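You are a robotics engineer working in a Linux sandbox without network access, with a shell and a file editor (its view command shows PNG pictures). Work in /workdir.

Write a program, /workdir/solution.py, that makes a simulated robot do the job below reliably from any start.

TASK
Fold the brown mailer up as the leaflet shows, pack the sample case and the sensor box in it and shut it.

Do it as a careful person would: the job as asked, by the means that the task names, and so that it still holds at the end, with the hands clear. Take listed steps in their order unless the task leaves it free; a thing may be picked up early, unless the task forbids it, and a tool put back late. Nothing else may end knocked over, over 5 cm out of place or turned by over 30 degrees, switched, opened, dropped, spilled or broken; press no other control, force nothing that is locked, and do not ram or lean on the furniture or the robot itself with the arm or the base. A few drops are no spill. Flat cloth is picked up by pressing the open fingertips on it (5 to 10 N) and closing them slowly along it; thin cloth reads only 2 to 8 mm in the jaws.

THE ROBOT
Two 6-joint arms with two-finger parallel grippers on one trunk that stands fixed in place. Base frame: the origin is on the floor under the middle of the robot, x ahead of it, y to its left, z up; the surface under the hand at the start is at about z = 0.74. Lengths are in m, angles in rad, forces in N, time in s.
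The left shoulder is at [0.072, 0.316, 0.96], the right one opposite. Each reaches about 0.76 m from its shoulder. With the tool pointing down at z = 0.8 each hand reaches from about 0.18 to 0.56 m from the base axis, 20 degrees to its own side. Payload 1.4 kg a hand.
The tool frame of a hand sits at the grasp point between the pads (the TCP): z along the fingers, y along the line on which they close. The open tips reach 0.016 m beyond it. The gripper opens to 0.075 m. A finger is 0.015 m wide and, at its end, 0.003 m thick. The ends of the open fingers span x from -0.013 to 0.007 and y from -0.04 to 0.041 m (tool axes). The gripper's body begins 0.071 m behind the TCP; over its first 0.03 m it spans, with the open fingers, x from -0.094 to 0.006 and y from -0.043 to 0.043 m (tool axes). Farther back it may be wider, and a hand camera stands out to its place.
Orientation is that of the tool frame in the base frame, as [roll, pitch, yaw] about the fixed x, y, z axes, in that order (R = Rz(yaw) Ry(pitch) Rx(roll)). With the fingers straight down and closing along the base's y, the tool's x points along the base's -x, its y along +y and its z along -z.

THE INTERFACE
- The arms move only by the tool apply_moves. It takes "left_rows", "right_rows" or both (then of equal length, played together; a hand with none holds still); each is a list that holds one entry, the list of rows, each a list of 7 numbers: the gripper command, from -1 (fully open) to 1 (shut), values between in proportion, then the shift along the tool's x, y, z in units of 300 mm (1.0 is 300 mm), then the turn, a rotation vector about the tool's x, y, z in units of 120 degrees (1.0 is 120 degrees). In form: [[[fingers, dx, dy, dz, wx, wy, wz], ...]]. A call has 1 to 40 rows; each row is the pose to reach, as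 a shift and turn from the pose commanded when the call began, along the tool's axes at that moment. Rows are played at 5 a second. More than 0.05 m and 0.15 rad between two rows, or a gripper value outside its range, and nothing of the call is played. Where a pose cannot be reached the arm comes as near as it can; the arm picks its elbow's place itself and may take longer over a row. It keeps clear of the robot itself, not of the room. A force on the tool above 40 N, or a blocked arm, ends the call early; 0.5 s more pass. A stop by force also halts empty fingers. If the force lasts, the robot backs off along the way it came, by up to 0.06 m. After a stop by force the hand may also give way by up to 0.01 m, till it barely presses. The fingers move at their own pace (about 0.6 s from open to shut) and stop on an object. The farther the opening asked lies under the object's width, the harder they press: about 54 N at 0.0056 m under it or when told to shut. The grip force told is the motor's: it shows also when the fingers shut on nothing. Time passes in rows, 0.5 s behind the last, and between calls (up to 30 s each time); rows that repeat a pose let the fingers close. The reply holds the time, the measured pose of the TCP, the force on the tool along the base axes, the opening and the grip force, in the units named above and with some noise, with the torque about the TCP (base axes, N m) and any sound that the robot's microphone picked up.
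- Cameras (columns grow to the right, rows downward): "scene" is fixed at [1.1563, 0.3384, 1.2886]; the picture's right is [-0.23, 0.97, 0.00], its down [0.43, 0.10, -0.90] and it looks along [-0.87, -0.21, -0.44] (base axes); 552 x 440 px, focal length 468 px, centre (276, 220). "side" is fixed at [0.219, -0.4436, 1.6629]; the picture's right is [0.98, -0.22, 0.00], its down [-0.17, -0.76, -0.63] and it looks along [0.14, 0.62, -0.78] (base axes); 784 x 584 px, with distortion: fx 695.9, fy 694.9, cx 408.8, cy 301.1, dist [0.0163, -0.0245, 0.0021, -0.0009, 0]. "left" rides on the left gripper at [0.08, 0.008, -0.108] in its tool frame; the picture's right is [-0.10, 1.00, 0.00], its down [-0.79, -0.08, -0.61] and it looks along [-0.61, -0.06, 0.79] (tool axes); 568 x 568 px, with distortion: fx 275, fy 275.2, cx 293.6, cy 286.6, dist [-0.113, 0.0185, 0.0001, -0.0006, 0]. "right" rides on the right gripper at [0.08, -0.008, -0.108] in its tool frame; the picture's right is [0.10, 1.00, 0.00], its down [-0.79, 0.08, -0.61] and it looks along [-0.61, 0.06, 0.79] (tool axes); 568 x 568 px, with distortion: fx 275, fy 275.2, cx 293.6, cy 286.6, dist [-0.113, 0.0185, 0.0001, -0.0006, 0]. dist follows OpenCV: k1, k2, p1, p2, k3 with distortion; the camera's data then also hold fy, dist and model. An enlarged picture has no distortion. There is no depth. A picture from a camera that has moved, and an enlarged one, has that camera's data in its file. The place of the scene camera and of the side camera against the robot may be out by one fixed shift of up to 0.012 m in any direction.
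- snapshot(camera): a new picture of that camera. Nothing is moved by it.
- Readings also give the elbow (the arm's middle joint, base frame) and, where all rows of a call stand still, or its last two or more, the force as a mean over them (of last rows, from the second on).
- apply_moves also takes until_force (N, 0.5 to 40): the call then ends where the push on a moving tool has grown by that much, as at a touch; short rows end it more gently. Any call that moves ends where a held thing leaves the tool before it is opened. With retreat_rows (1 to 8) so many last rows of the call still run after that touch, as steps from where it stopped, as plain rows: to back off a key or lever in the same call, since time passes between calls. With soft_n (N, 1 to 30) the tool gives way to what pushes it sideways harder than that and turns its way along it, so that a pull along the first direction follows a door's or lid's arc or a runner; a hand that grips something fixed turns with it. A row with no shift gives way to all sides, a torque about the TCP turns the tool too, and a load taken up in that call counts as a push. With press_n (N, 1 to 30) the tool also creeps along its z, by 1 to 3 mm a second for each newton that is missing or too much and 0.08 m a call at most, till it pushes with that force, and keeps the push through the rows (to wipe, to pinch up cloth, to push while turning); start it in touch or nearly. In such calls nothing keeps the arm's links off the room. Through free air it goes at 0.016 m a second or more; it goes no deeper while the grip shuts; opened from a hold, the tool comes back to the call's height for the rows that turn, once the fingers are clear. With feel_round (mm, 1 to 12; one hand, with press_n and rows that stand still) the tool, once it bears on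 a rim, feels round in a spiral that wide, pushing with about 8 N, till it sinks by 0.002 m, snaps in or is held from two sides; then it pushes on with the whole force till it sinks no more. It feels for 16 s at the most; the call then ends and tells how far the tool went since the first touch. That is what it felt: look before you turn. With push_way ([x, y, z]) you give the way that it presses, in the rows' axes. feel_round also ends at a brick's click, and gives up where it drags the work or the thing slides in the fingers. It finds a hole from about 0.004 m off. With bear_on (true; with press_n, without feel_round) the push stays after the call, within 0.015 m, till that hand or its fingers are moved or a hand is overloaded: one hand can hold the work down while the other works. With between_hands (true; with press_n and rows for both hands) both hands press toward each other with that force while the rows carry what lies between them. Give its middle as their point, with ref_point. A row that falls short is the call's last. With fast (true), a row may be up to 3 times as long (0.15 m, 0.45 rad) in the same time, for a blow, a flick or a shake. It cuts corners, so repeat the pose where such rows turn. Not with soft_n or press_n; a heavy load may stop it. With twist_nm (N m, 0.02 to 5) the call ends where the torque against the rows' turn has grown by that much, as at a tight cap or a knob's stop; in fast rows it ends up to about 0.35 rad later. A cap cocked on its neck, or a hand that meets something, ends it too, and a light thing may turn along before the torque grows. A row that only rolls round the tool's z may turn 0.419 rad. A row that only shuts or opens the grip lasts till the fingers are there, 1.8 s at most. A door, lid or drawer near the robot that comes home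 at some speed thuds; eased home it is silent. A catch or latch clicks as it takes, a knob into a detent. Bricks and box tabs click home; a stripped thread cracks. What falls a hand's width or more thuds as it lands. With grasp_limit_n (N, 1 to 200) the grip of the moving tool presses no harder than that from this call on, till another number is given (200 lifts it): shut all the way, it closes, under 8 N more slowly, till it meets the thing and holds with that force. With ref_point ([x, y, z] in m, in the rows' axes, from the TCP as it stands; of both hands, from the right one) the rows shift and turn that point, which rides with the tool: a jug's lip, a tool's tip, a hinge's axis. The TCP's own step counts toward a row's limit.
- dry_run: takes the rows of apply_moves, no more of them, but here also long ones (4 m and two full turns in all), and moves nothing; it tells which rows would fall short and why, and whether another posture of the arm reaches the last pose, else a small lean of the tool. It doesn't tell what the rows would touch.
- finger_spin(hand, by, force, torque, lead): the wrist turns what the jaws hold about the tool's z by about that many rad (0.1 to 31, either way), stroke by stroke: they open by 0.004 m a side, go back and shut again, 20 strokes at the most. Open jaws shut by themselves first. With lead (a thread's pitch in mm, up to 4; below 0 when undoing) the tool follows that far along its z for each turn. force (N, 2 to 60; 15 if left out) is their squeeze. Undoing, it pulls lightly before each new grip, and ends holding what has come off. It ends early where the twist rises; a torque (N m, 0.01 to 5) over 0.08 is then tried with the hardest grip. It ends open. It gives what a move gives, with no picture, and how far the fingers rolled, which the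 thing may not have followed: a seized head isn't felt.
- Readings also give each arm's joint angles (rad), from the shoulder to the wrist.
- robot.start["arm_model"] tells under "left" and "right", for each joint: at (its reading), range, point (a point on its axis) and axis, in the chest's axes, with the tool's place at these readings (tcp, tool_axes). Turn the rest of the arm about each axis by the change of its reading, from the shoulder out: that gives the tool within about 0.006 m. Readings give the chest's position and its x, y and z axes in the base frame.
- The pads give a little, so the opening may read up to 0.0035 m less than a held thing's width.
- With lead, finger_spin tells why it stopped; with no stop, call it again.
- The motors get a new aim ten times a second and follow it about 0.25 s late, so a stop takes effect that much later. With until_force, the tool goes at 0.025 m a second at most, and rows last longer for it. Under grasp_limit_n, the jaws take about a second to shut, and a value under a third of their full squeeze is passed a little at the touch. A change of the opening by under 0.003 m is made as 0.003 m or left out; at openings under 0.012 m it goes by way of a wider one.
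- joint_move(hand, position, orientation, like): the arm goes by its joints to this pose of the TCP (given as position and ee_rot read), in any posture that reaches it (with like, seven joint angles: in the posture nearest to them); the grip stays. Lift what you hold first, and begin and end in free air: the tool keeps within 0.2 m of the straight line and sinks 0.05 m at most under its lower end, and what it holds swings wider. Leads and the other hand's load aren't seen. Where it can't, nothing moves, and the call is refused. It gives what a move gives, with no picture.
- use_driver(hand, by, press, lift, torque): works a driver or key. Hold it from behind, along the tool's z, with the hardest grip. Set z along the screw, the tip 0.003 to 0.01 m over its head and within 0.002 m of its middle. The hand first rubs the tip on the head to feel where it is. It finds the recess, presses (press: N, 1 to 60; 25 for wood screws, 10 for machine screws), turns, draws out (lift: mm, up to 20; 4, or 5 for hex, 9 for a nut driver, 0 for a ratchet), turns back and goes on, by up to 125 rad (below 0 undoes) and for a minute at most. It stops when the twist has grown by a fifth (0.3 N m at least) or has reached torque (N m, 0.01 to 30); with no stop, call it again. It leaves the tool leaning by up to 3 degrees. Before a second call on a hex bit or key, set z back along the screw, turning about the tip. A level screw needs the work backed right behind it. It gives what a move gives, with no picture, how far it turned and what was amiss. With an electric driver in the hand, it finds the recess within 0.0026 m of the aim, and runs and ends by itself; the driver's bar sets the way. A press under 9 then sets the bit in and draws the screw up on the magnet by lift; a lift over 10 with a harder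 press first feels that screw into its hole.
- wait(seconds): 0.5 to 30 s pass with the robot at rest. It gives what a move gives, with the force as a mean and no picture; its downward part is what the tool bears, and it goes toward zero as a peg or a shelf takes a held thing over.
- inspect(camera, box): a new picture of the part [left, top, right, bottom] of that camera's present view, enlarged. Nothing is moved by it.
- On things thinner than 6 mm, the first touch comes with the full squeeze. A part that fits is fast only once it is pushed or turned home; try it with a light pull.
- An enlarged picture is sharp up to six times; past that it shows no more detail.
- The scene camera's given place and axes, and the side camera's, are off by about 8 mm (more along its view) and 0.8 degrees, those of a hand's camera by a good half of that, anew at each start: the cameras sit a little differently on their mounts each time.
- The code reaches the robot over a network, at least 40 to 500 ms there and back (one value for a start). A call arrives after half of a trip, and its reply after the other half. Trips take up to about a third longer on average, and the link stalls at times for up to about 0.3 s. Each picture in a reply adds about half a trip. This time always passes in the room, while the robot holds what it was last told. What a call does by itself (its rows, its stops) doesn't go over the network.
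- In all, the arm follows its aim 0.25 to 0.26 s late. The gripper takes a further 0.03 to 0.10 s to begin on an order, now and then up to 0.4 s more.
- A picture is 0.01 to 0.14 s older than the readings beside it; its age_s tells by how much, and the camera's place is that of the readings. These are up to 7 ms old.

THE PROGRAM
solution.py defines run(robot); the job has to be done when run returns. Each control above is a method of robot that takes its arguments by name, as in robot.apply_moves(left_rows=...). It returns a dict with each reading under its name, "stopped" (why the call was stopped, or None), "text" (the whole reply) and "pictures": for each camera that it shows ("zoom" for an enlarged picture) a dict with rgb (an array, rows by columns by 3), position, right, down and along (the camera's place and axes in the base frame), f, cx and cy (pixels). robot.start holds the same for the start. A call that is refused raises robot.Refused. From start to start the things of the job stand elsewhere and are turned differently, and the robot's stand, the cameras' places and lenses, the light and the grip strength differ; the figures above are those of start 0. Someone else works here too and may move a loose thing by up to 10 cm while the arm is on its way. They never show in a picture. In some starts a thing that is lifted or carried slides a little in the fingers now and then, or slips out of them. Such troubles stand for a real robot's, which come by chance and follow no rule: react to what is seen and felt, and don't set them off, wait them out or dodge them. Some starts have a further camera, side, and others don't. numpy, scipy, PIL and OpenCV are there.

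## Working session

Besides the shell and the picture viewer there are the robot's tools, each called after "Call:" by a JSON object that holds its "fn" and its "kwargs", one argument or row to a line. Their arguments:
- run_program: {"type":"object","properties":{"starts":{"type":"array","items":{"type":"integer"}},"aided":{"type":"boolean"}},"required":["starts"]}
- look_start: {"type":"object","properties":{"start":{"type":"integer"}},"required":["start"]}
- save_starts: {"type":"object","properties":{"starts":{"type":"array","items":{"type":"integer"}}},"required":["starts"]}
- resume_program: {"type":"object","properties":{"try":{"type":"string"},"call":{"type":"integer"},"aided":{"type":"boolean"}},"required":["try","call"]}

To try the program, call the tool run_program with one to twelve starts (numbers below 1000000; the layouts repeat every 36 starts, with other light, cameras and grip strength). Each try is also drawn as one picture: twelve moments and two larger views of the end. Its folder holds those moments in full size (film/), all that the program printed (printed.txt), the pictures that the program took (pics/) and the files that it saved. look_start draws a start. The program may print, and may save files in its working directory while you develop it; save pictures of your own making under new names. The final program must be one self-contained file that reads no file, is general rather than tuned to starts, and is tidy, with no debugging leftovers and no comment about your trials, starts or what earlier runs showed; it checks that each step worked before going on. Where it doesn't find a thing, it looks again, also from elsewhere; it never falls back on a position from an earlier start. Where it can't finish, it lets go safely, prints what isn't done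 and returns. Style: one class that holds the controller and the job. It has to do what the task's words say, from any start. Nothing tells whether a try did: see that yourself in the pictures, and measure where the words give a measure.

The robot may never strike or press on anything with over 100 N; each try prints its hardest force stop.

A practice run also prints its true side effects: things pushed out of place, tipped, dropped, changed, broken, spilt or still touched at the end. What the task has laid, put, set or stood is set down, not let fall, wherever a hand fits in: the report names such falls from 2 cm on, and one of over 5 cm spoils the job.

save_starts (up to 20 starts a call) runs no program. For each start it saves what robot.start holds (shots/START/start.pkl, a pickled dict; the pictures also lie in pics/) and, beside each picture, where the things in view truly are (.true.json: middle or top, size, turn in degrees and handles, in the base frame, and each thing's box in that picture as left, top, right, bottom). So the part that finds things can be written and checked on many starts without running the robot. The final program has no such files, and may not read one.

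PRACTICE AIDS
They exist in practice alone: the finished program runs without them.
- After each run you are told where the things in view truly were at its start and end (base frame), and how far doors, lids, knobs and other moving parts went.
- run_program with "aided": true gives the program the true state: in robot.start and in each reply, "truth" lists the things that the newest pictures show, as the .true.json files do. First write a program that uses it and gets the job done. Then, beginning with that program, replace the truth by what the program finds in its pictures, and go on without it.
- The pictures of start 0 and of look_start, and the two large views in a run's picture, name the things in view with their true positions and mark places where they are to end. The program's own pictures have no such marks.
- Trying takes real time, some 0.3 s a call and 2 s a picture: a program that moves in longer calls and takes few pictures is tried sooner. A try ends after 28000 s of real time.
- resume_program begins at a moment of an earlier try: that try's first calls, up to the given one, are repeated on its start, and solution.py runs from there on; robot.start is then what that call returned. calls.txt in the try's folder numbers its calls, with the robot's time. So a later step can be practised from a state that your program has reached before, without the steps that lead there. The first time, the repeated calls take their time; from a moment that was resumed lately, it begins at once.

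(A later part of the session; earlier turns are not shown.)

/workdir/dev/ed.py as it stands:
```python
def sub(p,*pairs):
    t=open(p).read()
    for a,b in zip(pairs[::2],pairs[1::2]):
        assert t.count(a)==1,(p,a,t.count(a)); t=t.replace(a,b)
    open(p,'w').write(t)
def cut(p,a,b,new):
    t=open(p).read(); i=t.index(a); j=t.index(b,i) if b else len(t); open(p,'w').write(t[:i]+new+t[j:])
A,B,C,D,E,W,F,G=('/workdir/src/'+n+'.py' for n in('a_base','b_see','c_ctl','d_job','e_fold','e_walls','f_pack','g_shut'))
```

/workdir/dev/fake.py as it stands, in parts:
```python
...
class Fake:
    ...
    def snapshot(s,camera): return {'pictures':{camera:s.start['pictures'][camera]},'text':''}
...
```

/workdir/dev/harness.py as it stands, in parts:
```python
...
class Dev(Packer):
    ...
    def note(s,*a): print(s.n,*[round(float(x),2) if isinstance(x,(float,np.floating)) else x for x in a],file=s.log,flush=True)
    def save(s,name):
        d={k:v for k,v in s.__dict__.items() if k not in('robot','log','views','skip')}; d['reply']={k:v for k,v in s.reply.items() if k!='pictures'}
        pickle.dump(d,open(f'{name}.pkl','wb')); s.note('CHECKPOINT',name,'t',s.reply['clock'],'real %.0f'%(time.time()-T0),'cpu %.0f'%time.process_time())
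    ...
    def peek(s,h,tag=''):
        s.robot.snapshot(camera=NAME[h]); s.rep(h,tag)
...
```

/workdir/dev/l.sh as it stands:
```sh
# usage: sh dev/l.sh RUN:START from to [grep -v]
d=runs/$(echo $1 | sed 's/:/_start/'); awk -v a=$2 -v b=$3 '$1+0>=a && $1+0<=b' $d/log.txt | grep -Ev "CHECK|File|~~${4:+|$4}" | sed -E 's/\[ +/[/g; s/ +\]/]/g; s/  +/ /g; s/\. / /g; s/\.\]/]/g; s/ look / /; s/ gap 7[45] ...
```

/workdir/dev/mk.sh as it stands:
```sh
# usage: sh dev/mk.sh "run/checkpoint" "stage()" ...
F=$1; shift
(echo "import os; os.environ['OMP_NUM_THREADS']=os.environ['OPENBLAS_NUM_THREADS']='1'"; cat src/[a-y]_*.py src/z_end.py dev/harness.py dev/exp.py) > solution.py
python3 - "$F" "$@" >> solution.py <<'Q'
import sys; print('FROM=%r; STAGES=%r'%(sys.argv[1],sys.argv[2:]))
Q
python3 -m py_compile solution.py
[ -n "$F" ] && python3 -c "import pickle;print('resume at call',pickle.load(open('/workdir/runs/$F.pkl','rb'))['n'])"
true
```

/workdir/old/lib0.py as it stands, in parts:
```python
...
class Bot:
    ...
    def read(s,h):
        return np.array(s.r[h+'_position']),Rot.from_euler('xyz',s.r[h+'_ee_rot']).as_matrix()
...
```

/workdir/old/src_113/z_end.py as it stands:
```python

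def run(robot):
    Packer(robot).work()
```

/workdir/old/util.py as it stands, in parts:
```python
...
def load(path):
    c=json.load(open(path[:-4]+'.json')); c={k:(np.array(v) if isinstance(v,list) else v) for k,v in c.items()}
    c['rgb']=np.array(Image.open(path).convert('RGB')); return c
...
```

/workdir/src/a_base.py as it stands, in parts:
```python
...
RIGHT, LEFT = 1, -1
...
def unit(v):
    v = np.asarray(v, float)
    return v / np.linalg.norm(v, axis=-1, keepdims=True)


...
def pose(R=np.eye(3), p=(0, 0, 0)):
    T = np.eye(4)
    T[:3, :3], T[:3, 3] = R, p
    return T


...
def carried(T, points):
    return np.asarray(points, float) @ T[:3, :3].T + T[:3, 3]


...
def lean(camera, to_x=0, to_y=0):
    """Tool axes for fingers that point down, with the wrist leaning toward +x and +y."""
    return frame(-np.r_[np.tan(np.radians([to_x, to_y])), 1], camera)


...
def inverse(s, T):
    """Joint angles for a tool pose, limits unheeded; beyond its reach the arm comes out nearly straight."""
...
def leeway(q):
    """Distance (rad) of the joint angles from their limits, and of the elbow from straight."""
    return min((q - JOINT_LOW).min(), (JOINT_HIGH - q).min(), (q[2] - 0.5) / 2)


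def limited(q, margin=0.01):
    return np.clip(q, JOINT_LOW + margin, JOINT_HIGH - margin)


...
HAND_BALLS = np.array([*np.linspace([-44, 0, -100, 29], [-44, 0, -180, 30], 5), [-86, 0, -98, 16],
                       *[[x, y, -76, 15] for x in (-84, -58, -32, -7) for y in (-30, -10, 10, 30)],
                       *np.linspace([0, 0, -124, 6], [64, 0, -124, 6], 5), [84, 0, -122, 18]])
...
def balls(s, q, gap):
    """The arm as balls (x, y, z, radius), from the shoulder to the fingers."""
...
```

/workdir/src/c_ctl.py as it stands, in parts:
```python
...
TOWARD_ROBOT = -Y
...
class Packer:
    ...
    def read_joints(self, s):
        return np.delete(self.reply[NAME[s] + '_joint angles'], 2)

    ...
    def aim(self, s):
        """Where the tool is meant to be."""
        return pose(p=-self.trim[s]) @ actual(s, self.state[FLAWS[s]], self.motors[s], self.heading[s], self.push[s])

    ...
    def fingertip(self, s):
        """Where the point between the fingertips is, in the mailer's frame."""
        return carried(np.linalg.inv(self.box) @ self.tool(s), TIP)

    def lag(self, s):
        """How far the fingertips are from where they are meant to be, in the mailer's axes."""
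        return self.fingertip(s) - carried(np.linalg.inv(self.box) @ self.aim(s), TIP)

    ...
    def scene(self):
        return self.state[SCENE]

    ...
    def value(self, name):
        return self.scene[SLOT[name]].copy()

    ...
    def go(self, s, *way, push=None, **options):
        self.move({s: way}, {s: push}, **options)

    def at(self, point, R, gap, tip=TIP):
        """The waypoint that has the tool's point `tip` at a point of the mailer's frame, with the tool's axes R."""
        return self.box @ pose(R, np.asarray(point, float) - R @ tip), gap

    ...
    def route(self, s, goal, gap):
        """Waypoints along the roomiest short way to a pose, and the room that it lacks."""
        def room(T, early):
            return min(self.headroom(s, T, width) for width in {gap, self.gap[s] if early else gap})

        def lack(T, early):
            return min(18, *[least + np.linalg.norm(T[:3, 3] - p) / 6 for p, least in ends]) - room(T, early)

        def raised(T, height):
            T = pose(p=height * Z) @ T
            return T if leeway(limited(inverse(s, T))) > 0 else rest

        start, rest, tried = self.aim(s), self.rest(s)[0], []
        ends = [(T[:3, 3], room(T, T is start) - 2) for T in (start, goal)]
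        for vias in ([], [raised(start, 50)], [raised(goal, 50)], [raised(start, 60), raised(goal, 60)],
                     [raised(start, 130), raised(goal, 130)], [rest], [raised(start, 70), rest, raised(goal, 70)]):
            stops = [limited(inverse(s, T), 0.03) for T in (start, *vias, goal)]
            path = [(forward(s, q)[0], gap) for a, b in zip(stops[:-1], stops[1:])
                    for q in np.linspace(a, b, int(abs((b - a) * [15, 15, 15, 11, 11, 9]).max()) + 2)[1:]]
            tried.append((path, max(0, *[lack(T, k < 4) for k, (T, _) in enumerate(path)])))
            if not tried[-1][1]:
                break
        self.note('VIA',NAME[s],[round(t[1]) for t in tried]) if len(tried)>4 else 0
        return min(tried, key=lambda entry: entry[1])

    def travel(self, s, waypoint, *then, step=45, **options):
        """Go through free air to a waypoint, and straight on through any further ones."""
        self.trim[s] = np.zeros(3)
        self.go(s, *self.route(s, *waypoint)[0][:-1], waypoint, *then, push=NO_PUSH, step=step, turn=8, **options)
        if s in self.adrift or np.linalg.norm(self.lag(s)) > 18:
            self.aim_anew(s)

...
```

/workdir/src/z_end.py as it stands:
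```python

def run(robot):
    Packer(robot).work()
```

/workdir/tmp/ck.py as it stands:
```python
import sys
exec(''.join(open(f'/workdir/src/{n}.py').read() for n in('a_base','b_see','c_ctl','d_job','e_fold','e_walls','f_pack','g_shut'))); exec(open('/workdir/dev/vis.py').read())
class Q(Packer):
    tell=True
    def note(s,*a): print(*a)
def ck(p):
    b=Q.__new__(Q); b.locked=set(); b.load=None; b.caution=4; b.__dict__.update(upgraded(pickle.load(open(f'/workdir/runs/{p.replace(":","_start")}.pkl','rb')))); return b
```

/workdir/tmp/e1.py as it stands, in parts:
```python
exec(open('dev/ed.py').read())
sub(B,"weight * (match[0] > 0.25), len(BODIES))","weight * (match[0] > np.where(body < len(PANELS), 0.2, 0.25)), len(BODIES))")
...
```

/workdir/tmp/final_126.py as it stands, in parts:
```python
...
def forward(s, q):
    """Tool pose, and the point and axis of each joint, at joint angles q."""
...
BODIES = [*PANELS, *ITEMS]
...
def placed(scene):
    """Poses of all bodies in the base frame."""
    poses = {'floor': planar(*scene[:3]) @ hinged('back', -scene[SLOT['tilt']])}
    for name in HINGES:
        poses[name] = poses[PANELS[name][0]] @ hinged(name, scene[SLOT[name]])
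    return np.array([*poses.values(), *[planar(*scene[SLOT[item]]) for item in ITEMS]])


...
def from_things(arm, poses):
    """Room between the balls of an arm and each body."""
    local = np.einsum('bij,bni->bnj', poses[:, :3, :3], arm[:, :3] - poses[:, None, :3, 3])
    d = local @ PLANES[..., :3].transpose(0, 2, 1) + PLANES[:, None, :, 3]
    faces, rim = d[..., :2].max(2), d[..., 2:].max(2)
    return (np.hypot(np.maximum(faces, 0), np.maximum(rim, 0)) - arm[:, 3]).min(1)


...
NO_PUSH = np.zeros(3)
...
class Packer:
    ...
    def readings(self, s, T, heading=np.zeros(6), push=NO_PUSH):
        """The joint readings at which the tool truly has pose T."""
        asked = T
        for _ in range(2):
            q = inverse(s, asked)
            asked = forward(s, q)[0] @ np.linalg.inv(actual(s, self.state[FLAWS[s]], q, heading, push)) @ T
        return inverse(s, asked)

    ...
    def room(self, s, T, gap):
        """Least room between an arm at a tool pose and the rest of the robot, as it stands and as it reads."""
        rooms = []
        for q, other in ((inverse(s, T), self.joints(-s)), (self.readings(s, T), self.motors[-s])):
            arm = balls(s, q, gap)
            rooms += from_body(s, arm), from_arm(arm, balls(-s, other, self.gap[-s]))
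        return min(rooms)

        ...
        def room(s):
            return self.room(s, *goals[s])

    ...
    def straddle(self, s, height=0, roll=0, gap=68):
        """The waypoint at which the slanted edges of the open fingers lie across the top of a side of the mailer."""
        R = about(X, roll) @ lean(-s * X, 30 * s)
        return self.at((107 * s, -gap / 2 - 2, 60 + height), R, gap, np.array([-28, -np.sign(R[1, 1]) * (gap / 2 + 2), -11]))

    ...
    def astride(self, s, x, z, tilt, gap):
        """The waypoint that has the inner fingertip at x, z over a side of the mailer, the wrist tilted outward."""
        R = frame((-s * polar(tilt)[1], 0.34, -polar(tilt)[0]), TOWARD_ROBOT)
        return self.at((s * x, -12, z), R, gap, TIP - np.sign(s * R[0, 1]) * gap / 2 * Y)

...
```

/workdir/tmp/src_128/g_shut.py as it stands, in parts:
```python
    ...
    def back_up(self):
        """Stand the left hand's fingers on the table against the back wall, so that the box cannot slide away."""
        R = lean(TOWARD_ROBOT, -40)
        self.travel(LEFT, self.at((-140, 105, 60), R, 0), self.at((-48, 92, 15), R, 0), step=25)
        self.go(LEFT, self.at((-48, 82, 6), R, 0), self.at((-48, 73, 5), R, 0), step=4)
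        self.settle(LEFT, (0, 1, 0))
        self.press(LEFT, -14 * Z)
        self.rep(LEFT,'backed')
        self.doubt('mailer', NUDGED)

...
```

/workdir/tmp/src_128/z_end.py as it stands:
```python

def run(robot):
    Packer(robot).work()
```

```bash
cd /workdir && cat > tmp/bu.py <<'Q'
exec(open('/workdir/tmp/ck.py').read())
np.set_printoptions(precision=0,suppress=True,linewidth=200)
b=ck('131:116/lower_lid425'); print('depth',b.depth,b.value('mailer'))
R=lean(TOWARD_ROBOT,-40)
for p in [(-140,105,190),(-140,105,60),(-94,98,37),(-48,92,15),(-48,73,5)]:
    T,g=b.at(p,R,0); q=inverse(LEFT,T); A=balls(LEFT,q,0); k=np.argmax(A[:,0]+A[:,3]); print(p,A[k],A[k,0]+A[k,3],'lowest',(A[:,2]-A[:,3]).min(), 'cam',carried(np.linalg.inv(b.box)@T,b.mount[LEFT][:3,3]))
print(HAND_BALLS)
Q
python3 tmp/bu.py; ls runs/131_start116/film; sed -n '1,3p' runs/131_start116/printed.txt; python3 - <<'Q'
import json,glob
from PIL import Image
fs=sorted(glob.glob('/workdir/runs/131_start116/film/*'))
print(len(fs))
Q
```

```text
depth 832.0 [407.   3. -91.]
(-140, 105, 190) [638. 252. 335.  34.] 671.8233310439311 lowest 180.0 cam [-225.   25.  279.]
(-140, 105, 60) [638. 252. 205.  34.] 671.8233310439313 lowest 57.83395191482725 cam [-225.   25.  149.]
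(-94, 98, 37) [629. 199. 188.  34.] 662.8402988500507 lowest 34.83395191482714 cam [-179.   18.  126.]
(-48, 92, 15) [620. 146. 171.  34.] 653.8217333981299 lowest 12.83395191482714 cam [-133.   12.  104.]
(-48, 73, 5) [600. 145. 162.  34.] 634.481662955094 lowest 2.8339519148270806 cam [-133.   -7.   94.]
[[ -44.    0. -100.   29.]
 [ -44.    0. -120.   29.]
 [ -44.    0. -140.   30.]
 [ -44.    0. -160.   30.]
 [ -44.    0. -180.   30.]
 [ -86.    0.  -98.   16.]
 [ -84.  -30.  -76.   15.]
 [ -84.  -10.  -76.   15.]
 [ -84.   10.  -76.   15.]
 [ -84.   30.  -76.   15.]
 [ -58.  -30.  -76.   15.]
 [ -58.  -10.  -76.   15.]
 [ -58.   10.  -76.   15.]
 [ -58.   30.  -76.   15.]
 [ -32.  -30.  -76.   15.]
 [ -32.  -10.  -76.   15.]
 [ -32.   10.  -76.   15.]
 [ -32.   30.  -76.   15.]
 [  -7.  -30.  -76.   15.]
 [  -7.  -10.  -76.   15.]
 [  -7.   10.  -76.   15.]
 [  -7.   30.  -76.   15.]
 [   0.    0. -124.    6.]
 [  16.    0. -124.    6.]
 [  32.    0. -124.    6.]
 [  48.    0. -124.    6.]
 [  64.    0. -124.    6.]
 [  84.    0. -122.   18.]]
00_0s.png
01_49s.png
02_84s.png
03_135s.png
04_204s.png
05_284s.png
06_354s.png
07_493s.png
08_684s.png
09_892s.png
10_996s.png
11_1188s.png
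Trying again to shut the lid: a hand met something: stopped in row 19 (left hand): the force on the tool passed its limit at 40 N (the readings are from after the stop); the commanded pose is now the measured one.
The mailer is folded, packed and shut.
12
```

```bash
cd /workdir && cat > dev/exp.py <<'Q'
def _probe(s):
    R = lean(TOWARD_ROBOT, -40)
    s.travel(LEFT, s.at((-140, 105, 60), R, 0), step=25); s.note('F',s.reply['left_force'],s.lag(LEFT))
    for p in np.linspace((-140,105,60),(-48,92,15),7)[1:]:
        s.go(LEFT,s.at(p,R,0),hold=2); s.note('F',p,s.reply['left_force'],s.lag(LEFT)); s.peek(RIGHT,'at')
    s.robot.snapshot(camera='scene'); s.robot.snapshot(camera='left')
Dev.probe=_probe
Q
sh dev/mk.sh "131_start116/lower_lid425" "probe()"
```

```text
resume at call 425
```

Call:
{"fn": "resume_program", "kwargs": {
  "try": "131_start116",
  "call": 425,
  "aided": true
}}

```text
start 116: the program ran to its end; ended at 1061 s after 17 calls; force stops 0; side effects: none; picture: runs/132_start116/film.png
truly, at the start (base frame, m): brown mailer middle [0.535, 0.203, 0.741], turned 97.0 degrees; sample case middle [0.545, 0.495, 0.749], turned -177.0 degrees; brown mailer inside top [0.531, 0.202, 0.743], turned 97.0 degrees; sensor box middle [0.704, -0.14, 0.75], turned 39.0 degrees; brown mailer right lid wing middle [0.324, 0.299, 0.741], turned to 0.0 degrees (shut 90.0, open 0.0); brown mailer right back ear middle [0.421, 0.325, 0.741], turned to 0.0 degrees (shut 90.0, open 0.0); brown mailer right inner wall middle [0.509, 0.413, 0.741], turned to 0.0 degrees (shut 90.0, open 0.0); brown mailer right wall top middle [0.513, 0.378, 0.741], turned to 0.0 degrees (shut 90.0, open 0.0); brown mailer tuck flap middle [0.247,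 0.168, 0.741], turned to -0.0 degrees (shut 90.0, open 0.0)
truly, at the end (base frame, m): brown mailer middle [0.406, 0.001, 0.741], turned -90.0 degrees; sample case middle [0.389, -0.006, 0.752], turned 90.0 degrees; brown mailer inside top [0.41, 0.001, 0.743], turned -90.0 degrees; sensor box middle [0.442, -0.009, 0.753], turned 90.0 degrees; brown mailer back wall middle [0.472, 0.0, 0.774], turned to 91.2 degrees (shut 90.0, open 0.0); brown mailer left back ear middle [0.442, 0.106, 0.772], turned to 89.6 degrees (shut 90.0, open 0.0); brown mailer tuck flap middle [0.36, 0.001, 0.909], turned to 48.0 degrees (shut 90.0, open 0.0); brown mailer left inner wall middle [0.406, 0.102, 0.774], turned to 86.4 degrees (shut 90.0, open 0.0); brown mailer left outer wall middle [0.406, 0.109, 0.774], turned to 89.6 degrees (shut 90.0, open 0.0); brown mailer left wall top middle [0.406, 0.106, 0.806], turned to 93.0 degrees (shut 90.0, open 0.0); brown mailer left lid wing middle [0.411, 0.099, 0.843], turned to 87.0 degrees (shut 90.0, open 0.0); brown mailer right lid wing middle [0.41, -0.098, 0.843], turned to 87.0 degrees (shut 90.0, open 0.0); brown mailer lid middle [0.43, 0.0, 0.857], turned to 37.9 degrees (shut 90.0, open 0.0); brown mailer left front ear middle [0.37, 0.106, 0.773], turned to 89.6 degrees (shut 90.0, open 0.0); brown mailer right wall top middle [0.406, -0.105, 0.806], turned to 93.1 degrees (shut 90.0, open 0.0); brown mailer front wall middle [0.339, 0.001, 0.774], turned to 90.0 degrees (shut 90.0, open 0.0)
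truly, parts that move: brown mailer right lid wing turns from 90 (shut) to 0 (open) degrees: 0 at the start, 0 to 93.4 on the way, 87 at the end; brown mailer right back ear turns from 90 (shut) to 0 (open) degrees: 0 at the start, 0 to 130.5 on the way, 89.6 at the end; brown mailer right inner wall turns from 90 (shut) to 0 (open) degrees: 0 at the start, 0 to 111.8 on the way, 86.2 at the end; brown mailer right wall top turns from 90 (shut) to 0 (open) degrees: 0 at the start, 0 to 98.4 on the way, 93.1 at the end; brown mailer tuck flap turns from 90 (shut) to 0 (open) degrees: -0 at the start, -1.6 to 91.6 on the way, 48 at the end; brown mailer left inner wall turns from 90 (shut) to 0 (open) degrees: 0 at the start, 0 to 111.4 on the way, 86.4 at the end; brown mailer left lid wing turns from 90 (shut) to 0 (open) degrees: 0 at the start, -0.3 to 93.5 on the way, 87 at the end; brown mailer left back ear turns from 90 (shut) to 0 (open) degrees: 0 at the start, 0 to 129.6 on the way, 89.6 at the end
```

```bash
cd /workdir && sh dev/l.sh 132:116 0 999; tail -3 runs/131_start116/calls.txt >/dev/null; python3 - <<'Q'
import pickle
d=pickle.load(open('/workdir/runs/131_start116/mishap427.pkl','rb')); print(d['reply']['text'][:900])
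Q
```

```text
425 == probe()
425 VIA left [38, 25, 41, 5, 0]
425 TIGHT ['left'] {'limit': -1}
427 ANEW left [-0.1 2.4 20]
428 F [-13.6, -0.1, 0.8] [-0.2 1.8 10.9]
429 F [-124.7 102.8 52.5] [1.8, 1.1, 2.4] [1.7 4.4 17.2]
430 at r err [0.9 -0.1 1.3] gap 0.0 back:91 flap:48 rw:87
431 F [-109.3 100.7 45] [0.5, 0.9, 1.8] [3.5 3.5 18.8]
432 at r err [1.2 -0.6 0.6] gap 0.0 back:91 flap:48 rw:87
433 F [-94 98.5 37.5] [0.4, -0.4, 3.0] [2.1 4.3 20]
434 at r err [1.2 -0.5 1.3] gap 0.0 back:91 flap:48 rw:87
435 F [-78.7 96.3 30] [1.1, 0.5, 2.2] [2.9 -0.4 8.1]
436 at r err [1.2 -0.5 1.3] gap 0.0 back:91 flap:48 rw:87
437 F [-63.3 94.2 22.5] [-2.1, 1.3, 2.5] [1.6 -2.1 0.3]
438 at r err [1.2 -0.5 1.3] gap 0.0 back:91 flap:48 rw:87
439 F [-48 92 15] [0.3, 1.5, 2.2] [2.2 -1.2 0.7]
440 at r err [1.2 -0.5 1.3] gap 0.0 back:91 flap:48 rw:87
clock: 1048.0
left_position: [0.5019, 0.0793, 0.7793]
left_ee_rot: [-2.44, -0.106, 3.134]
left_force: [-5.1, 0.3, 0.2]
left_moment: [-0.05, 0.02, 0.01]
left_finger_gap: 0.0
left_finger_force: 0.0
left_joint angles: [0.223, 1.211, 0.0, 0.913, 0.939, 0.867, 0.286]
left_elbow: [0.321, 0.2411, 1.0529]
right_position: [0.3436, -0.0681, 0.9372]
right_ee_rot: [-2.941, 0.553, -1.405]
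right_force: [-0.4, -0.5, 0.9]
right_moment: [-0.03, 0.02, -0.05]
right_finger_gap: 0.0
right_finger_force: 37.2
right_joint angles: [0.604, 0.065, 0.0, 1.977, 0.653, 1.18, -0.984]
right_elbow: [0.0912, -0.2789, 1.223]
left joints allow a turn about the tool's z of: [2.443, -1.745]
chest position: [0.0001, 0.0001, 0.96]
chest axes: [[1.0, 0.0, 0.0], [0.0, 1.0, 0.0], [0.0, 0.0, 1.0]]
stops so far: 1, the hardest at 40 N
stopped in row 19 (left hand): the force on the tool passed its limit at 40 N (the readings are fr
```

```bash
cd /workdir && ls runs/132_start116/pics | tr '\n' ' '; python3 - <<'Q'
import glob
from PIL import Image
fs=sorted(glob.glob('/workdir/runs/132_start116/pics/*scene.png'))+sorted(glob.glob('/workdir/runs/132_start116/film/*'))[-7:-6]
ims=[Image.open(f).convert('RGB') for f in fs[-2:]]; print(fs,[i.size for i in ims])
W=sum(i.width for i in ims); o=Image.new('RGB',(W,max(i.height for i in ims))); x=0
for i in ims: o.paste(i,(x,0)); x+=i.width
o.save('/workdir/tmp/a.png')
Q
```

```text
477_right.json 477_right.png 482_right.json 482_right.png 485_right.json 485_right.png 487_right.json 487_right.png 489_right.json 489_right.png 491_right.json 491_right.png 493_right.json 493_right.png 494_scene.json 494_scene.png 495_left.json 495_left.png ['/workdir/runs/132_start116/pics/494_scene.png', '/workdir/runs/132_start116/film/05_284s.png'] [(552, 440), (640, 400)]
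```

View /workdir/tmp/a.png

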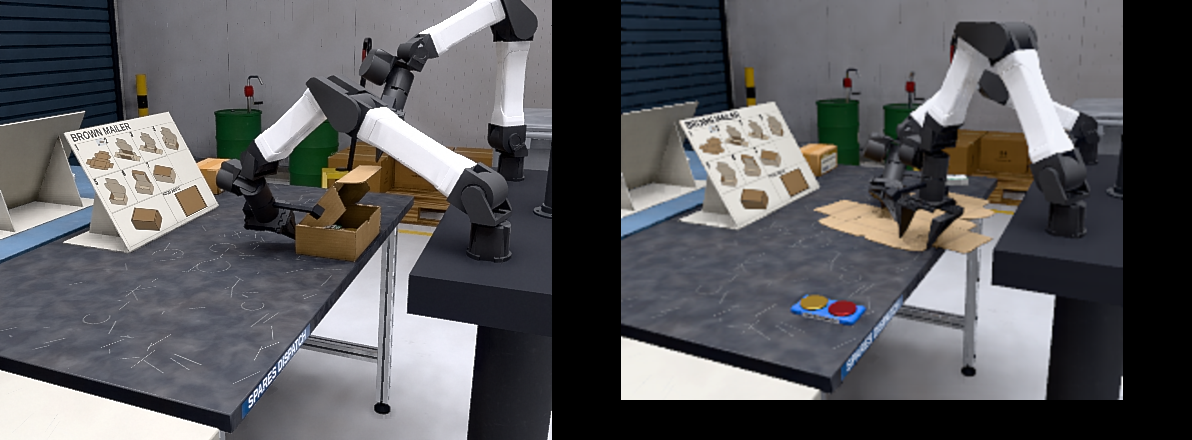

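```bash
cd /workdir && cat > dev/exp.py <<'Q'
def _probe(s):
    R = lean(TOWARD_ROBOT, -40)
    def say(p): s.note('F',p,s.reply['left_force'],s.lag(LEFT),'sent',np.degrees(inverse(LEFT,s.sent[LEFT])),'d',np.degrees(inverse(LEFT,s.sent[LEFT])-s.read_joints(LEFT)),'h',s.heading[LEFT],[l[:150] for l in s.reply['text'].split('\n') if ':' not in l[:22]])
    way=s.route(LEFT,*s.at((-140, 105, 60), R, 0))[0]
    s.go(LEFT,*way[:-5],step=25,turn=8); say('top')
    for w in way[-5:]: s.go(LEFT,w,hold=2); say(s.fingertip(LEFT))
    s.robot.snapshot(camera='scene'); s.robot.snapshot(camera='left')
    for p in np.linspace((-140,105,60),(-48,92,15),4)[1:]:
        s.go(LEFT,s.at(p,R,0),hold=2); say(p)
Dev.probe=_probe
Q
sh dev/mk.sh "131_start116/lower_lid425" "probe()"
```

```text
resume at call 425
```

Call:
{"fn": "resume_program", "kwargs": {
  "try": "131_start116",
  "call": 425,
  "aided": false
}}

```text
start 116: the program ran to its end; ended at 1059 s after 12 calls; force stops 0; side effects: none; picture: runs/133_start116/film.png
truly, at the start (base frame, m): brown mailer middle [0.535, 0.203, 0.741], turned 97.0 degrees; sample case middle [0.545, 0.495, 0.749], turned -177.0 degrees; brown mailer inside top [0.531, 0.202, 0.743], turned 97.0 degrees; sensor box middle [0.704, -0.14, 0.75], turned 39.0 degrees; brown mailer right lid wing middle [0.324, 0.299, 0.741], turned to 0.0 degrees (shut 90.0, open 0.0); brown mailer right back ear middle [0.421, 0.325, 0.741], turned to 0.0 degrees (shut 90.0, open 0.0); brown mailer right inner wall middle [0.509, 0.413, 0.741], turned to 0.0 degrees (shut 90.0, open 0.0); brown mailer right wall top middle [0.513, 0.378, 0.741], turned to 0.0 degrees (shut 90.0, open 0.0); brown mailer tuck flap middle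 [0.247, 0.168, 0.741], turned to -0.0 degrees (shut 90.0, open 0.0)
truly, at the end (base frame, m): brown mailer middle [0.406, 0.001, 0.741], turned -90.0 degrees; sample case middle [0.389, -0.006, 0.752], turned 90.0 degrees; sensor box middle [0.442, -0.009, 0.753], turned 90.0 degrees; brown mailer back wall middle [0.472, 0.0, 0.774], turned to 91.2 degrees (shut 90.0, open 0.0); brown mailer tuck flap middle [0.36, 0.001, 0.909], turned to 48.0 degrees (shut 90.0, open 0.0); brown mailer left inner wall middle [0.406, 0.102, 0.774], turned to 86.4 degrees (shut 90.0, open 0.0); brown mailer left outer wall middle [0.406, 0.109, 0.774], turned to 89.6 degrees (shut 90.0, open 0.0); brown mailer left wall top middle [0.406, 0.106, 0.806], turned to 93.0 degrees (shut 90.0, open 0.0); brown mailer left lid wing middle [0.411, 0.099, 0.843], turned to 87.0 degrees (shut 90.0, open 0.0); brown mailer right lid wing middle [0.41, -0.098, 0.843], turned to 87.0 degrees (shut 90.0, open 0.0); brown mailer lid middle [0.43, 0.0, 0.857], turned to 37.9 degrees (shut 90.0, open 0.0); brown mailer right wall top middle [0.406, -0.105, 0.806], turned to 93.1 degrees (shut 90.0, open 0.0); brown mailer front wall middle [0.339, 0.001, 0.774], turned to 90.0 degrees (shut 90.0, open 0.0); brown mailer right inner wall middle [0.406, -0.101, 0.774], turned to 86.2 degrees (shut 90.0, open 0.0); brown mailer right outer wall middle [0.406, -0.108, 0.774], turned to 89.6 degrees (shut 90.0, open 0.0); leaflet middle [0.92, 0.034, 0.873], turned -90.0 degrees
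truly, parts that move: brown mailer right lid wing turns from 90 (shut) to 0 (open) degrees: 0 at the start, 0 to 87 on the way, 87 at the end; brown mailer right back ear turns from 90 (shut) to 0 (open) degrees: 0 at the start, 0 to 0 on the way, 0 at the end; brown mailer right inner wall turns from 90 (shut) to 0 (open) degrees: 0 at the start, 0 to 86.2 on the way, 86.2 at the end; brown mailer right wall top turns from 90 (shut) to 0 (open) degrees: 0 at the start, 0 to 93.1 on the way, 93.1 at the end; brown mailer tuck flap turns from 90 (shut) to 0 (open) degrees: -0 at the start, -0 to 48 on the way, 48 at the end; brown mailer left lid wing turns from 90 (shut) to 0 (open) degrees: 87 at the start, 87 to 87 on the way, 87 at the end; brown mailer left wall top turns from 90 (shut) to 0 (open) degrees: 93 at the start, 93 to 93 on the way, 93 at the end; brown mailer left front ear turns from 90 (shut) to 0 (open) degrees: 89.6 at the start, 89.6 to 89.6 on the way, 89.6 at the end
```

```bash
cd /workdir && W=330 sh dev/l.sh 133:116 0 999 | sed -E "s/'The call.*//"
```

```text
425 == probe()
425 VIA left [38, 25, 41, 5, 0]
425 TIGHT ['left'] {'limit': -1}
427 F top [0.8, -0.5, 1.9] [0.4 2.4 5.7] sent [4.3 68.1 28.5 85.3 48.9 5] d [-0.3 1.8 -0.4 -0.5 -1 -0.7] h [-0.7 1 -1 -1 -1 -0.7] ["left joints allow a turn about the tool's z of: [2.094, -1.92]"]
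427 TIGHT ['left'] {'limit': -1}
428 F [-140.1 106.1 134] [0.9, -0.1, 1.8] [0.2 3.6 3.3] sent [4.4 70.1 28.5 83.3 48.9 5.1] d [-0.1 0.6 1.2 -1.2 -0.8 -0.5] h [-0.3 1 -1 -1 -1 -0.6] ["left joints allow a turn about the tool's z of: [2.094, -1.92]"]
428 TIGHT ['left'] {'limit': -1}
429 F [-140.4 106.1 114.3] [-5.6, 0.4, 1.6] [-0.4 -0.2 0.8] sent [4.6 72.1 28.5 81.3 48.9 5.2] d [0 1.7 -1.4 -0.3 -0.8 -0.3] h [-0 1 -1 -1 -1 -0.5] ["left joints allow a turn about the tool's z of: [2.094, -1.92]"]
429 TIGHT ['left'] {'limit': -1}
430 F [-139.3 111.5 100.6] [-2.9, 0.5, 1.8] [0.4 1.9 4.3] sent [4.7 74.1 28.5 79.3 48.9 5.3] d [0 1.8 -0.8 -0.4 -0.8 -0.2] h [0.2 1 -1 -1 -1 -0.4] ["left joints allow a turn about the tool's z of: [2.094, -1.92]"]
431 F [-140.5 106 86.6] [-8.5, 0.8, 1.1] [-0.7 -2.9 8.5] sent [4.9 72.2 34.4 75.1 48.9 5.4] d [0.2 1.9 -2.1 0 -0.8 -0.1] h [0.5 -0.5 1 -1 -1 -0.3] ["left joints allow a turn about the tool's z of: [2.094, -1.92]"]
432 F [-139.3 109.5 78.5] [-2.7, 0.8, 1.8] [0.8 4.3 18.7] sent [5 70.6 40.8 69.8 48.9 5.5] d [0.2 1 1.2 -1.4 -0.8 -0] h [0.7 -0.9 1 -1 -1 -0.2] ["left joints allow a turn about the tool's z of: [2.094, -1.92]"]
435 F [-109.3 100.7 45] [-4.2, 1.2, 2.3] [6 2.1 19] sent [8.5 69.6 46.4 62.4 50.8 10.8] d [-0.1 1 0.9 -1.3 1.2 0.6] h [1 -1 1 -1 1 1] ["left joints allow a turn about the tool's z of: [2.269, -1.92]"]
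436 F [-78.7 96.3 30] [0.5, 1.3, 1.6] [3.8 -1.7 6.7] sent [12 71.3 49.4 56.2 51.3 15.3] d [0 1.6 -0.3 -0.3 0.8 0.4] h [1 0.1 1 -1 1 1] ["left joints allow a turn about the tool's z of: [2.443, -1.745]"]
437 F [-48 92 15] [0.1, 0.9, 3.0] [2.7 -7.1 0.9] sent [15.4 73.6 50.4 51.1 51.9 19.6] d [-0 2.7 -1.9 0.5 0.9 0.5] h [1 1 1 -1 1 1] ["left joints allow a turn about the tool's z of: [2.443, -1.745]"]
```

```bash
cd /workdir && : > dev/exp.py; cat > tmp/bu.py <<'Q'
exec(open('/workdir/tmp/ck.py').read())
import glob
np.set_printoptions(precision=0,suppress=True,linewidth=200)
def prof(b,s,path):
    out=[]
    for T,g in path:
        A=balls(s,inverse(s,T),g); d=from_things(A,placed(b.scene)); i=np.argmin(d); n=BODIES[i]
        out.append('%d/%d%s'%(b.room(s,T,g),d[i],n[:4] if isinstance(n,str) else n[0][:5]))
    print(' '.join(out))
for run in ('131_start126','131_start129'):
  for s,k in ((RIGHT,0),(LEFT,1)):
    f=sorted(glob.glob(f'/workdir/runs/{run}/latch*.pkl'))[k]; b=ck(f[14:-4])
    T,g=b.astride(s,90,95,0,30); b.push[s]=NO_PUSH; b.trim[s]=np.zeros(3); b.motors[s]=b.readings(s,T); b.gap[s]=30
    G,gap=b.straddle(s,40,gap=64)
    a,c=inverse(s,T),inverse(s,G); print(run,s,np.degrees(a),np.degrees(c),b.value('lid'))
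    prof(b,s,[(forward(s,q)[0],gap) for q in np.linspace(a,c,12)])
    p,l=b.route(s,G,gap); print(len(p),l)
Q
python3 tmp/bu.py; grep -n "def route" -A22 tmp/final_126.py
```

```text
131_start126 1 [ 34.  15. 117.  32. 101.  35.] [ 17.  20. 126.  23.  62. 112.] -1.1004361319550569
70/13lid 73/7lid 78/2lid 87/-1lid 98/-4wing 110/-6wing 107/-7wing 97/-6wing 91/-3wing 89/2wing 92/8wing 100/11wing
VIA right [19, 22, 17, 18, 10, 27, 14]
25 10.312002832006474
131_start126 -1 [ 36.  19. 113.  33. 100.  33.] [ 20.  24. 120.  26.  62. 110.] 0.40508055951181343
78/10lid 79/4lid 84/0lid 91/-4lid 101/-7wing 107/-9wing 105/-9wing 95/-8wing 88/-5wing 85/1wing 88/7wing 97/9wing
VIA left [20, 23, 18, 21, 13, 24, 13]
25 12.63649647388143
131_start129 1 [ 34.  16. 117.  32. 100.  33.] [ 17.  21. 124.  25.  61. 110.] -1.6935997872282473
75/15lid 76/8lid 81/3lid 89/0lid 100/-3wing 104/-5wing 102/-5wing 93/-4wing 88/-2wing 88/3wing 91/10wing 100/12wing
VIA right [19, 21, 17, 16, 10, 24, 11]
25 9.857000846064526
131_start129 -1 [ 37.  19. 113.  33. 101.  35.] [ 20.  23. 121.  25.  62. 113.] 0.9304048146634982
77/9lid 79/3lid 83/-1lid 91/-5lid 102/-8wing 111/-10wing 105/-10wing 95/-9wing 88/-6wing 85/1wing 88/6wing 95/8wing
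VIA left [20, 23, 18, 21, 13, 26, 14]
25 12.796228255264452
898:    def route(self, s, goal, gap):
899-        """Waypoints along the roomiest short way to a pose, and the room that it lacks."""
900-        start, rest, wide = self.aim(s), self.rest(s)[0], max(gap, self.gap[s])
901-        wanted = min(18, self.headroom(s, start, wide) - 2, self.headroom(s, goal, wide) - 2)
902-
903-        def raised(T, height):
904-            T = pose(p=height * Z) @ T
905-            return T if leeway(limited(inverse(s, T))) > 0 else rest
906-
907-        tried = []
908-        for vias in ([], [raised(start, 50)], [raised(goal, 50)], [raised(start, 60), raised(goal, 60)],
909-                     [raised(start, 130), raised(goal, 130)], [rest], [raised(start, 70), rest, raised(goal, 70)]):
910-            stops = [limited(inverse(s, T), 0.03) for T in (start, *vias, goal)]
911-            path = [(forward(s, q)[0], gap) for a, b in zip(stops[:-1], stops[1:])
912-                    for q in np.linspace(a, b, int(abs((b - a) * [15, 15, 15, 11, 11, 9]).max()) + 2)[1:]]
913-            tried.append((path, max(0, wanted - min(self.headroom(s, T, wide) for T, _ in path))))
914-            if not tried[-1][1]:
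915-                break
916-        return min(tried, key=lambda entry: entry[1])
917-
918-    def travel(self, s, waypoint, *then, step=45, **options):
919-        """Go through free air to a waypoint, and straight on through any further ones."""
920-        self.trim[s] = np.zeros(3)
```

```bash
cd /workdir && python3 - <<'Q'
exec(open('dev/ed.py').read())
cut(C,"        def raised(T, height):","            stops = [limited(","""        def moved(T, up, off=0):
            T = pose(p=up * Z + off * unit(T[:3, 3] - carried(self.box, (0, 100, 40)))) @ T
            return T if leeway(limited(inverse(s, T))) > 0 else rest

        start, rest, tried = self.aim(s), self.rest(s)[0], []
        ends = [(T[:3, 3], room(T, T is start) - 2) for T in (start, goal)]
        detours = [[moved(start, *shift), moved(goal, *shift)] for shift in ((60, 0), (10, 45), (130, 0))]
        for vias in ([], [moved(start, 50)], [moved(goal, 50)], *detours, [rest], [moved(start, 70), rest, moved(goal, 70)]):
""")
sub(C,"if len(tried)>4 else 0","if len(tried)>5 else 0")
Q
cat >> tmp/bu.py <<'Q'
R=lean(TOWARD_ROBOT,-40)
for run in ('131_start116','131_start126','131_start129','131_start135','131_start140'):
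    b=ck(sorted(glob.glob(f'/workdir/runs/{run}/lower_lid*.pkl'))[0][14:-4]); p,l=b.route(LEFT,*b.at((-140,105,60),R,0)); print(len(p),l,min(np.degrees(inverse(LEFT,T)[2]) for T,g in p),np.degrees(inverse(LEFT,b.at((-48,92,15),R,0)[0])[2])); prof(b,LEFT,p[::2])
Q
python3 tmp/bu.py | grep -v "^131\|lid.*wing.*wing.*wing.*wing.*wing.*wing.*wing.*wing$"
```

```text
18 0
18 0
18 0
18 0
VIA left [38, 25, 41, 5, 12, 0]
53 0 32.18385136188721 64.28536248416577
40/55flap 45/49flap 48/47lid 49/46lid 51/59lid 58/81lid 68/105lid 88/96wing 107/78wing 107/69wing 101/67wing 99/69wing 102/71wing 106/74wing 115/87wing 126/99wing 139/104wing 153/101wing 169/99wing 165/99wing 156/107lid 149/107lid 145/108lid 146/102lid 154/72outer 162/49outer 175/38ridge
VIA left [39, 28, 42, 11, 13, 0]
51 0 38.458497702272126 66.39290398219126
37/56flap 42/50flap 45/47lid 45/46lid 47/58lid 54/80lid 65/103lid 84/97wing 102/78wing 108/65wing 102/61wing 100/62wing 102/66wing 108/72wing 116/79wing 128/91wing 141/97lid 157/98lid 173/99lid 172/100lid 163/102lid 155/105lid 148/109lid 160/83outer 173/49outer 186/38ridge
VIA left [36, 32, 39, 11, 18, 0]
52 0 38.047655624814766 66.38838873057361
36/57flap 41/51flap 44/47lid 45/46lid 45/49lid 49/64lid 56/85lid 71/95lid 90/82wing 109/64wing 106/64wing 102/63wing 102/68wing 106/72wing 114/76wing 123/89wing 136/97lid 150/99lid 166/100lid 172/100wing 163/103lid 155/105lid 148/108lid 151/100lid 162/64outer 176/43ridge
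VIA left [35, 24, 38, 6, 11, 0]
55 0 29.092982920538343 63.1955727846637
42/57flap 47/51flap 50/48lid 51/46lid 53/55lid 58/78lid 68/101lid 88/94wing 107/77wing 104/70wing 98/68wing 97/70wing 98/72wing 103/75wing 112/88wing 123/100wing 136/105wing 150/101wing 165/98wing 179/98wing 172/109lid 164/109lid 157/109lid 150/110lid 159/94outer 168/64outer 177/48outer 187/38ridge
VIA left [38, 23, 40, 5, 11, 0]
53 0 34.37974939121259 65.14093562295668
39/55flap 44/49flap 47/47lid 47/46lid 50/58lid 56/80lid 67/103lid 86/94wing 105/76wing 106/70wing 101/68wing 100/70wing 103/72wing 107/75wing 115/88wing 125/100wing 138/104wing 152/101wing 167/98wing 169/101wing 161/107lid 152/108lid 147/109lid 148/103lid 156/72outer 168/48outer 179/38ridge
```

```bash
cd /workdir && python3 - <<'Q'
exec(open('dev/ed.py').read())
sub(G,"""        self.travel(LEFT, self.at((-140, 105, 60), R, 0), self.at((-48, 92, 15), R, 0), step=25)
""","""        self.travel(LEFT, self.at((-180, 0, 120), R, 0))
        self.go(LEFT, self.at((-145, 95, 45), R, 0), self.at((-48, 92, 15), R, 0), step=14, hold=0)
""")
Q
cat > tmp/bu2.py <<'Q'
exec(open('/workdir/tmp/bu.py').read().split("for run in")[0])
R=lean(TOWARD_ROBOT,-40)
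for run in ('131_start116','131_start126','131_start129','131_start135','131_start140','131_start125'):
    b=ck(sorted(glob.glob(f'/workdir/runs/{run}/lower_lid*.pkl'))[0][14:-4]); p,l=b.route(LEFT,*b.at((-180,0,120),R,0)); print(len(p),l,b.value('mailer')); prof(b,LEFT,p[::3])
    w=[b.at(x,R,0) for x in [*np.linspace((-180,0,120),(-145,95,45),4),*np.linspace((-145,95,45),(-48,92,15),4)[1:]]]; prof(b,LEFT,w); print([round(np.degrees(b.readings(LEFT,T)[2])) for T,g in w])
Q
python3 tmp/bu2.py
```

```text
29 0 [407.   3. -91.]
37/58flap 37/59flap 34/62lid 47/46lid 66/29lid 83/23lid 100/22wing 117/41wing 137/59outer 149/75wing
140/78wing 155/63outer 169/44outer 179/37ridge 189/23back 176/11wing 159/7wing
[87, 78, 66, 49, 51, 51, 49]
29 0 [409.   5. -89.]
34/59flap 34/61flap 31/63lid 43/47lid 62/29lid 79/22lid 95/20lid 112/41wing 132/58outer 151/74wing
145/78wing 164/63outer 178/43outer 190/36ridge 197/23back 179/12wing 162/7wing
[95, 87, 76, 63, 64, 64, 62]
34 0 [409.   5. -89.]
34/59flap 34/59flap 32/60lid 36/55lid 56/37lid 75/31lid 95/33lid 116/36lid 141/58lid 147/69wing 124/80wing 145/78wing
145/78wing 161/63outer 175/44outer 187/36ridge 197/22back 180/11wing 163/6wing
[92, 83, 72, 57, 58, 58, 56]
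29 0 [409.   4. -90.]
39/60flap 39/60flap 36/61lid 48/48lid 67/31lid 85/25flap 101/24wing 118/42wing 139/59outer 152/75wing
146/78wing 163/62outer 178/43outer 190/36ridge 191/23back 174/12wing 157/7wing
[94, 86, 76, 62, 64, 64, 63]
29 0 [406.   3. -90.]
36/58flap 35/59flap 32/60lid 44/47lid 63/30lid 80/24flap 97/23lid 115/42wing 135/59outer 150/75wing
144/78wing 159/62outer 172/43outer 184/36ridge 190/23outer 173/12wing 156/7wing
[91, 82, 71, 56, 57, 57, 56]
34 0 [434.   0. -89.]
47/65flap 49/63flap 49/65lid 64/46lid 85/30lid 105/23lid 123/27lid 141/37lid 162/59wing 162/68wing 136/80wing 156/78wing
156/78wing 171/64outer 185/45outer 196/37ridge 181/23back 164/12wing 147/7wing
[92, 83, 72, 57, 58, 58, 56]
```

```bash
cd /workdir && sh dev/mk.sh "" "work()" && rm -rf tmp/src_134 && cp -r src tmp/src_134
```

```text
(no output)
```

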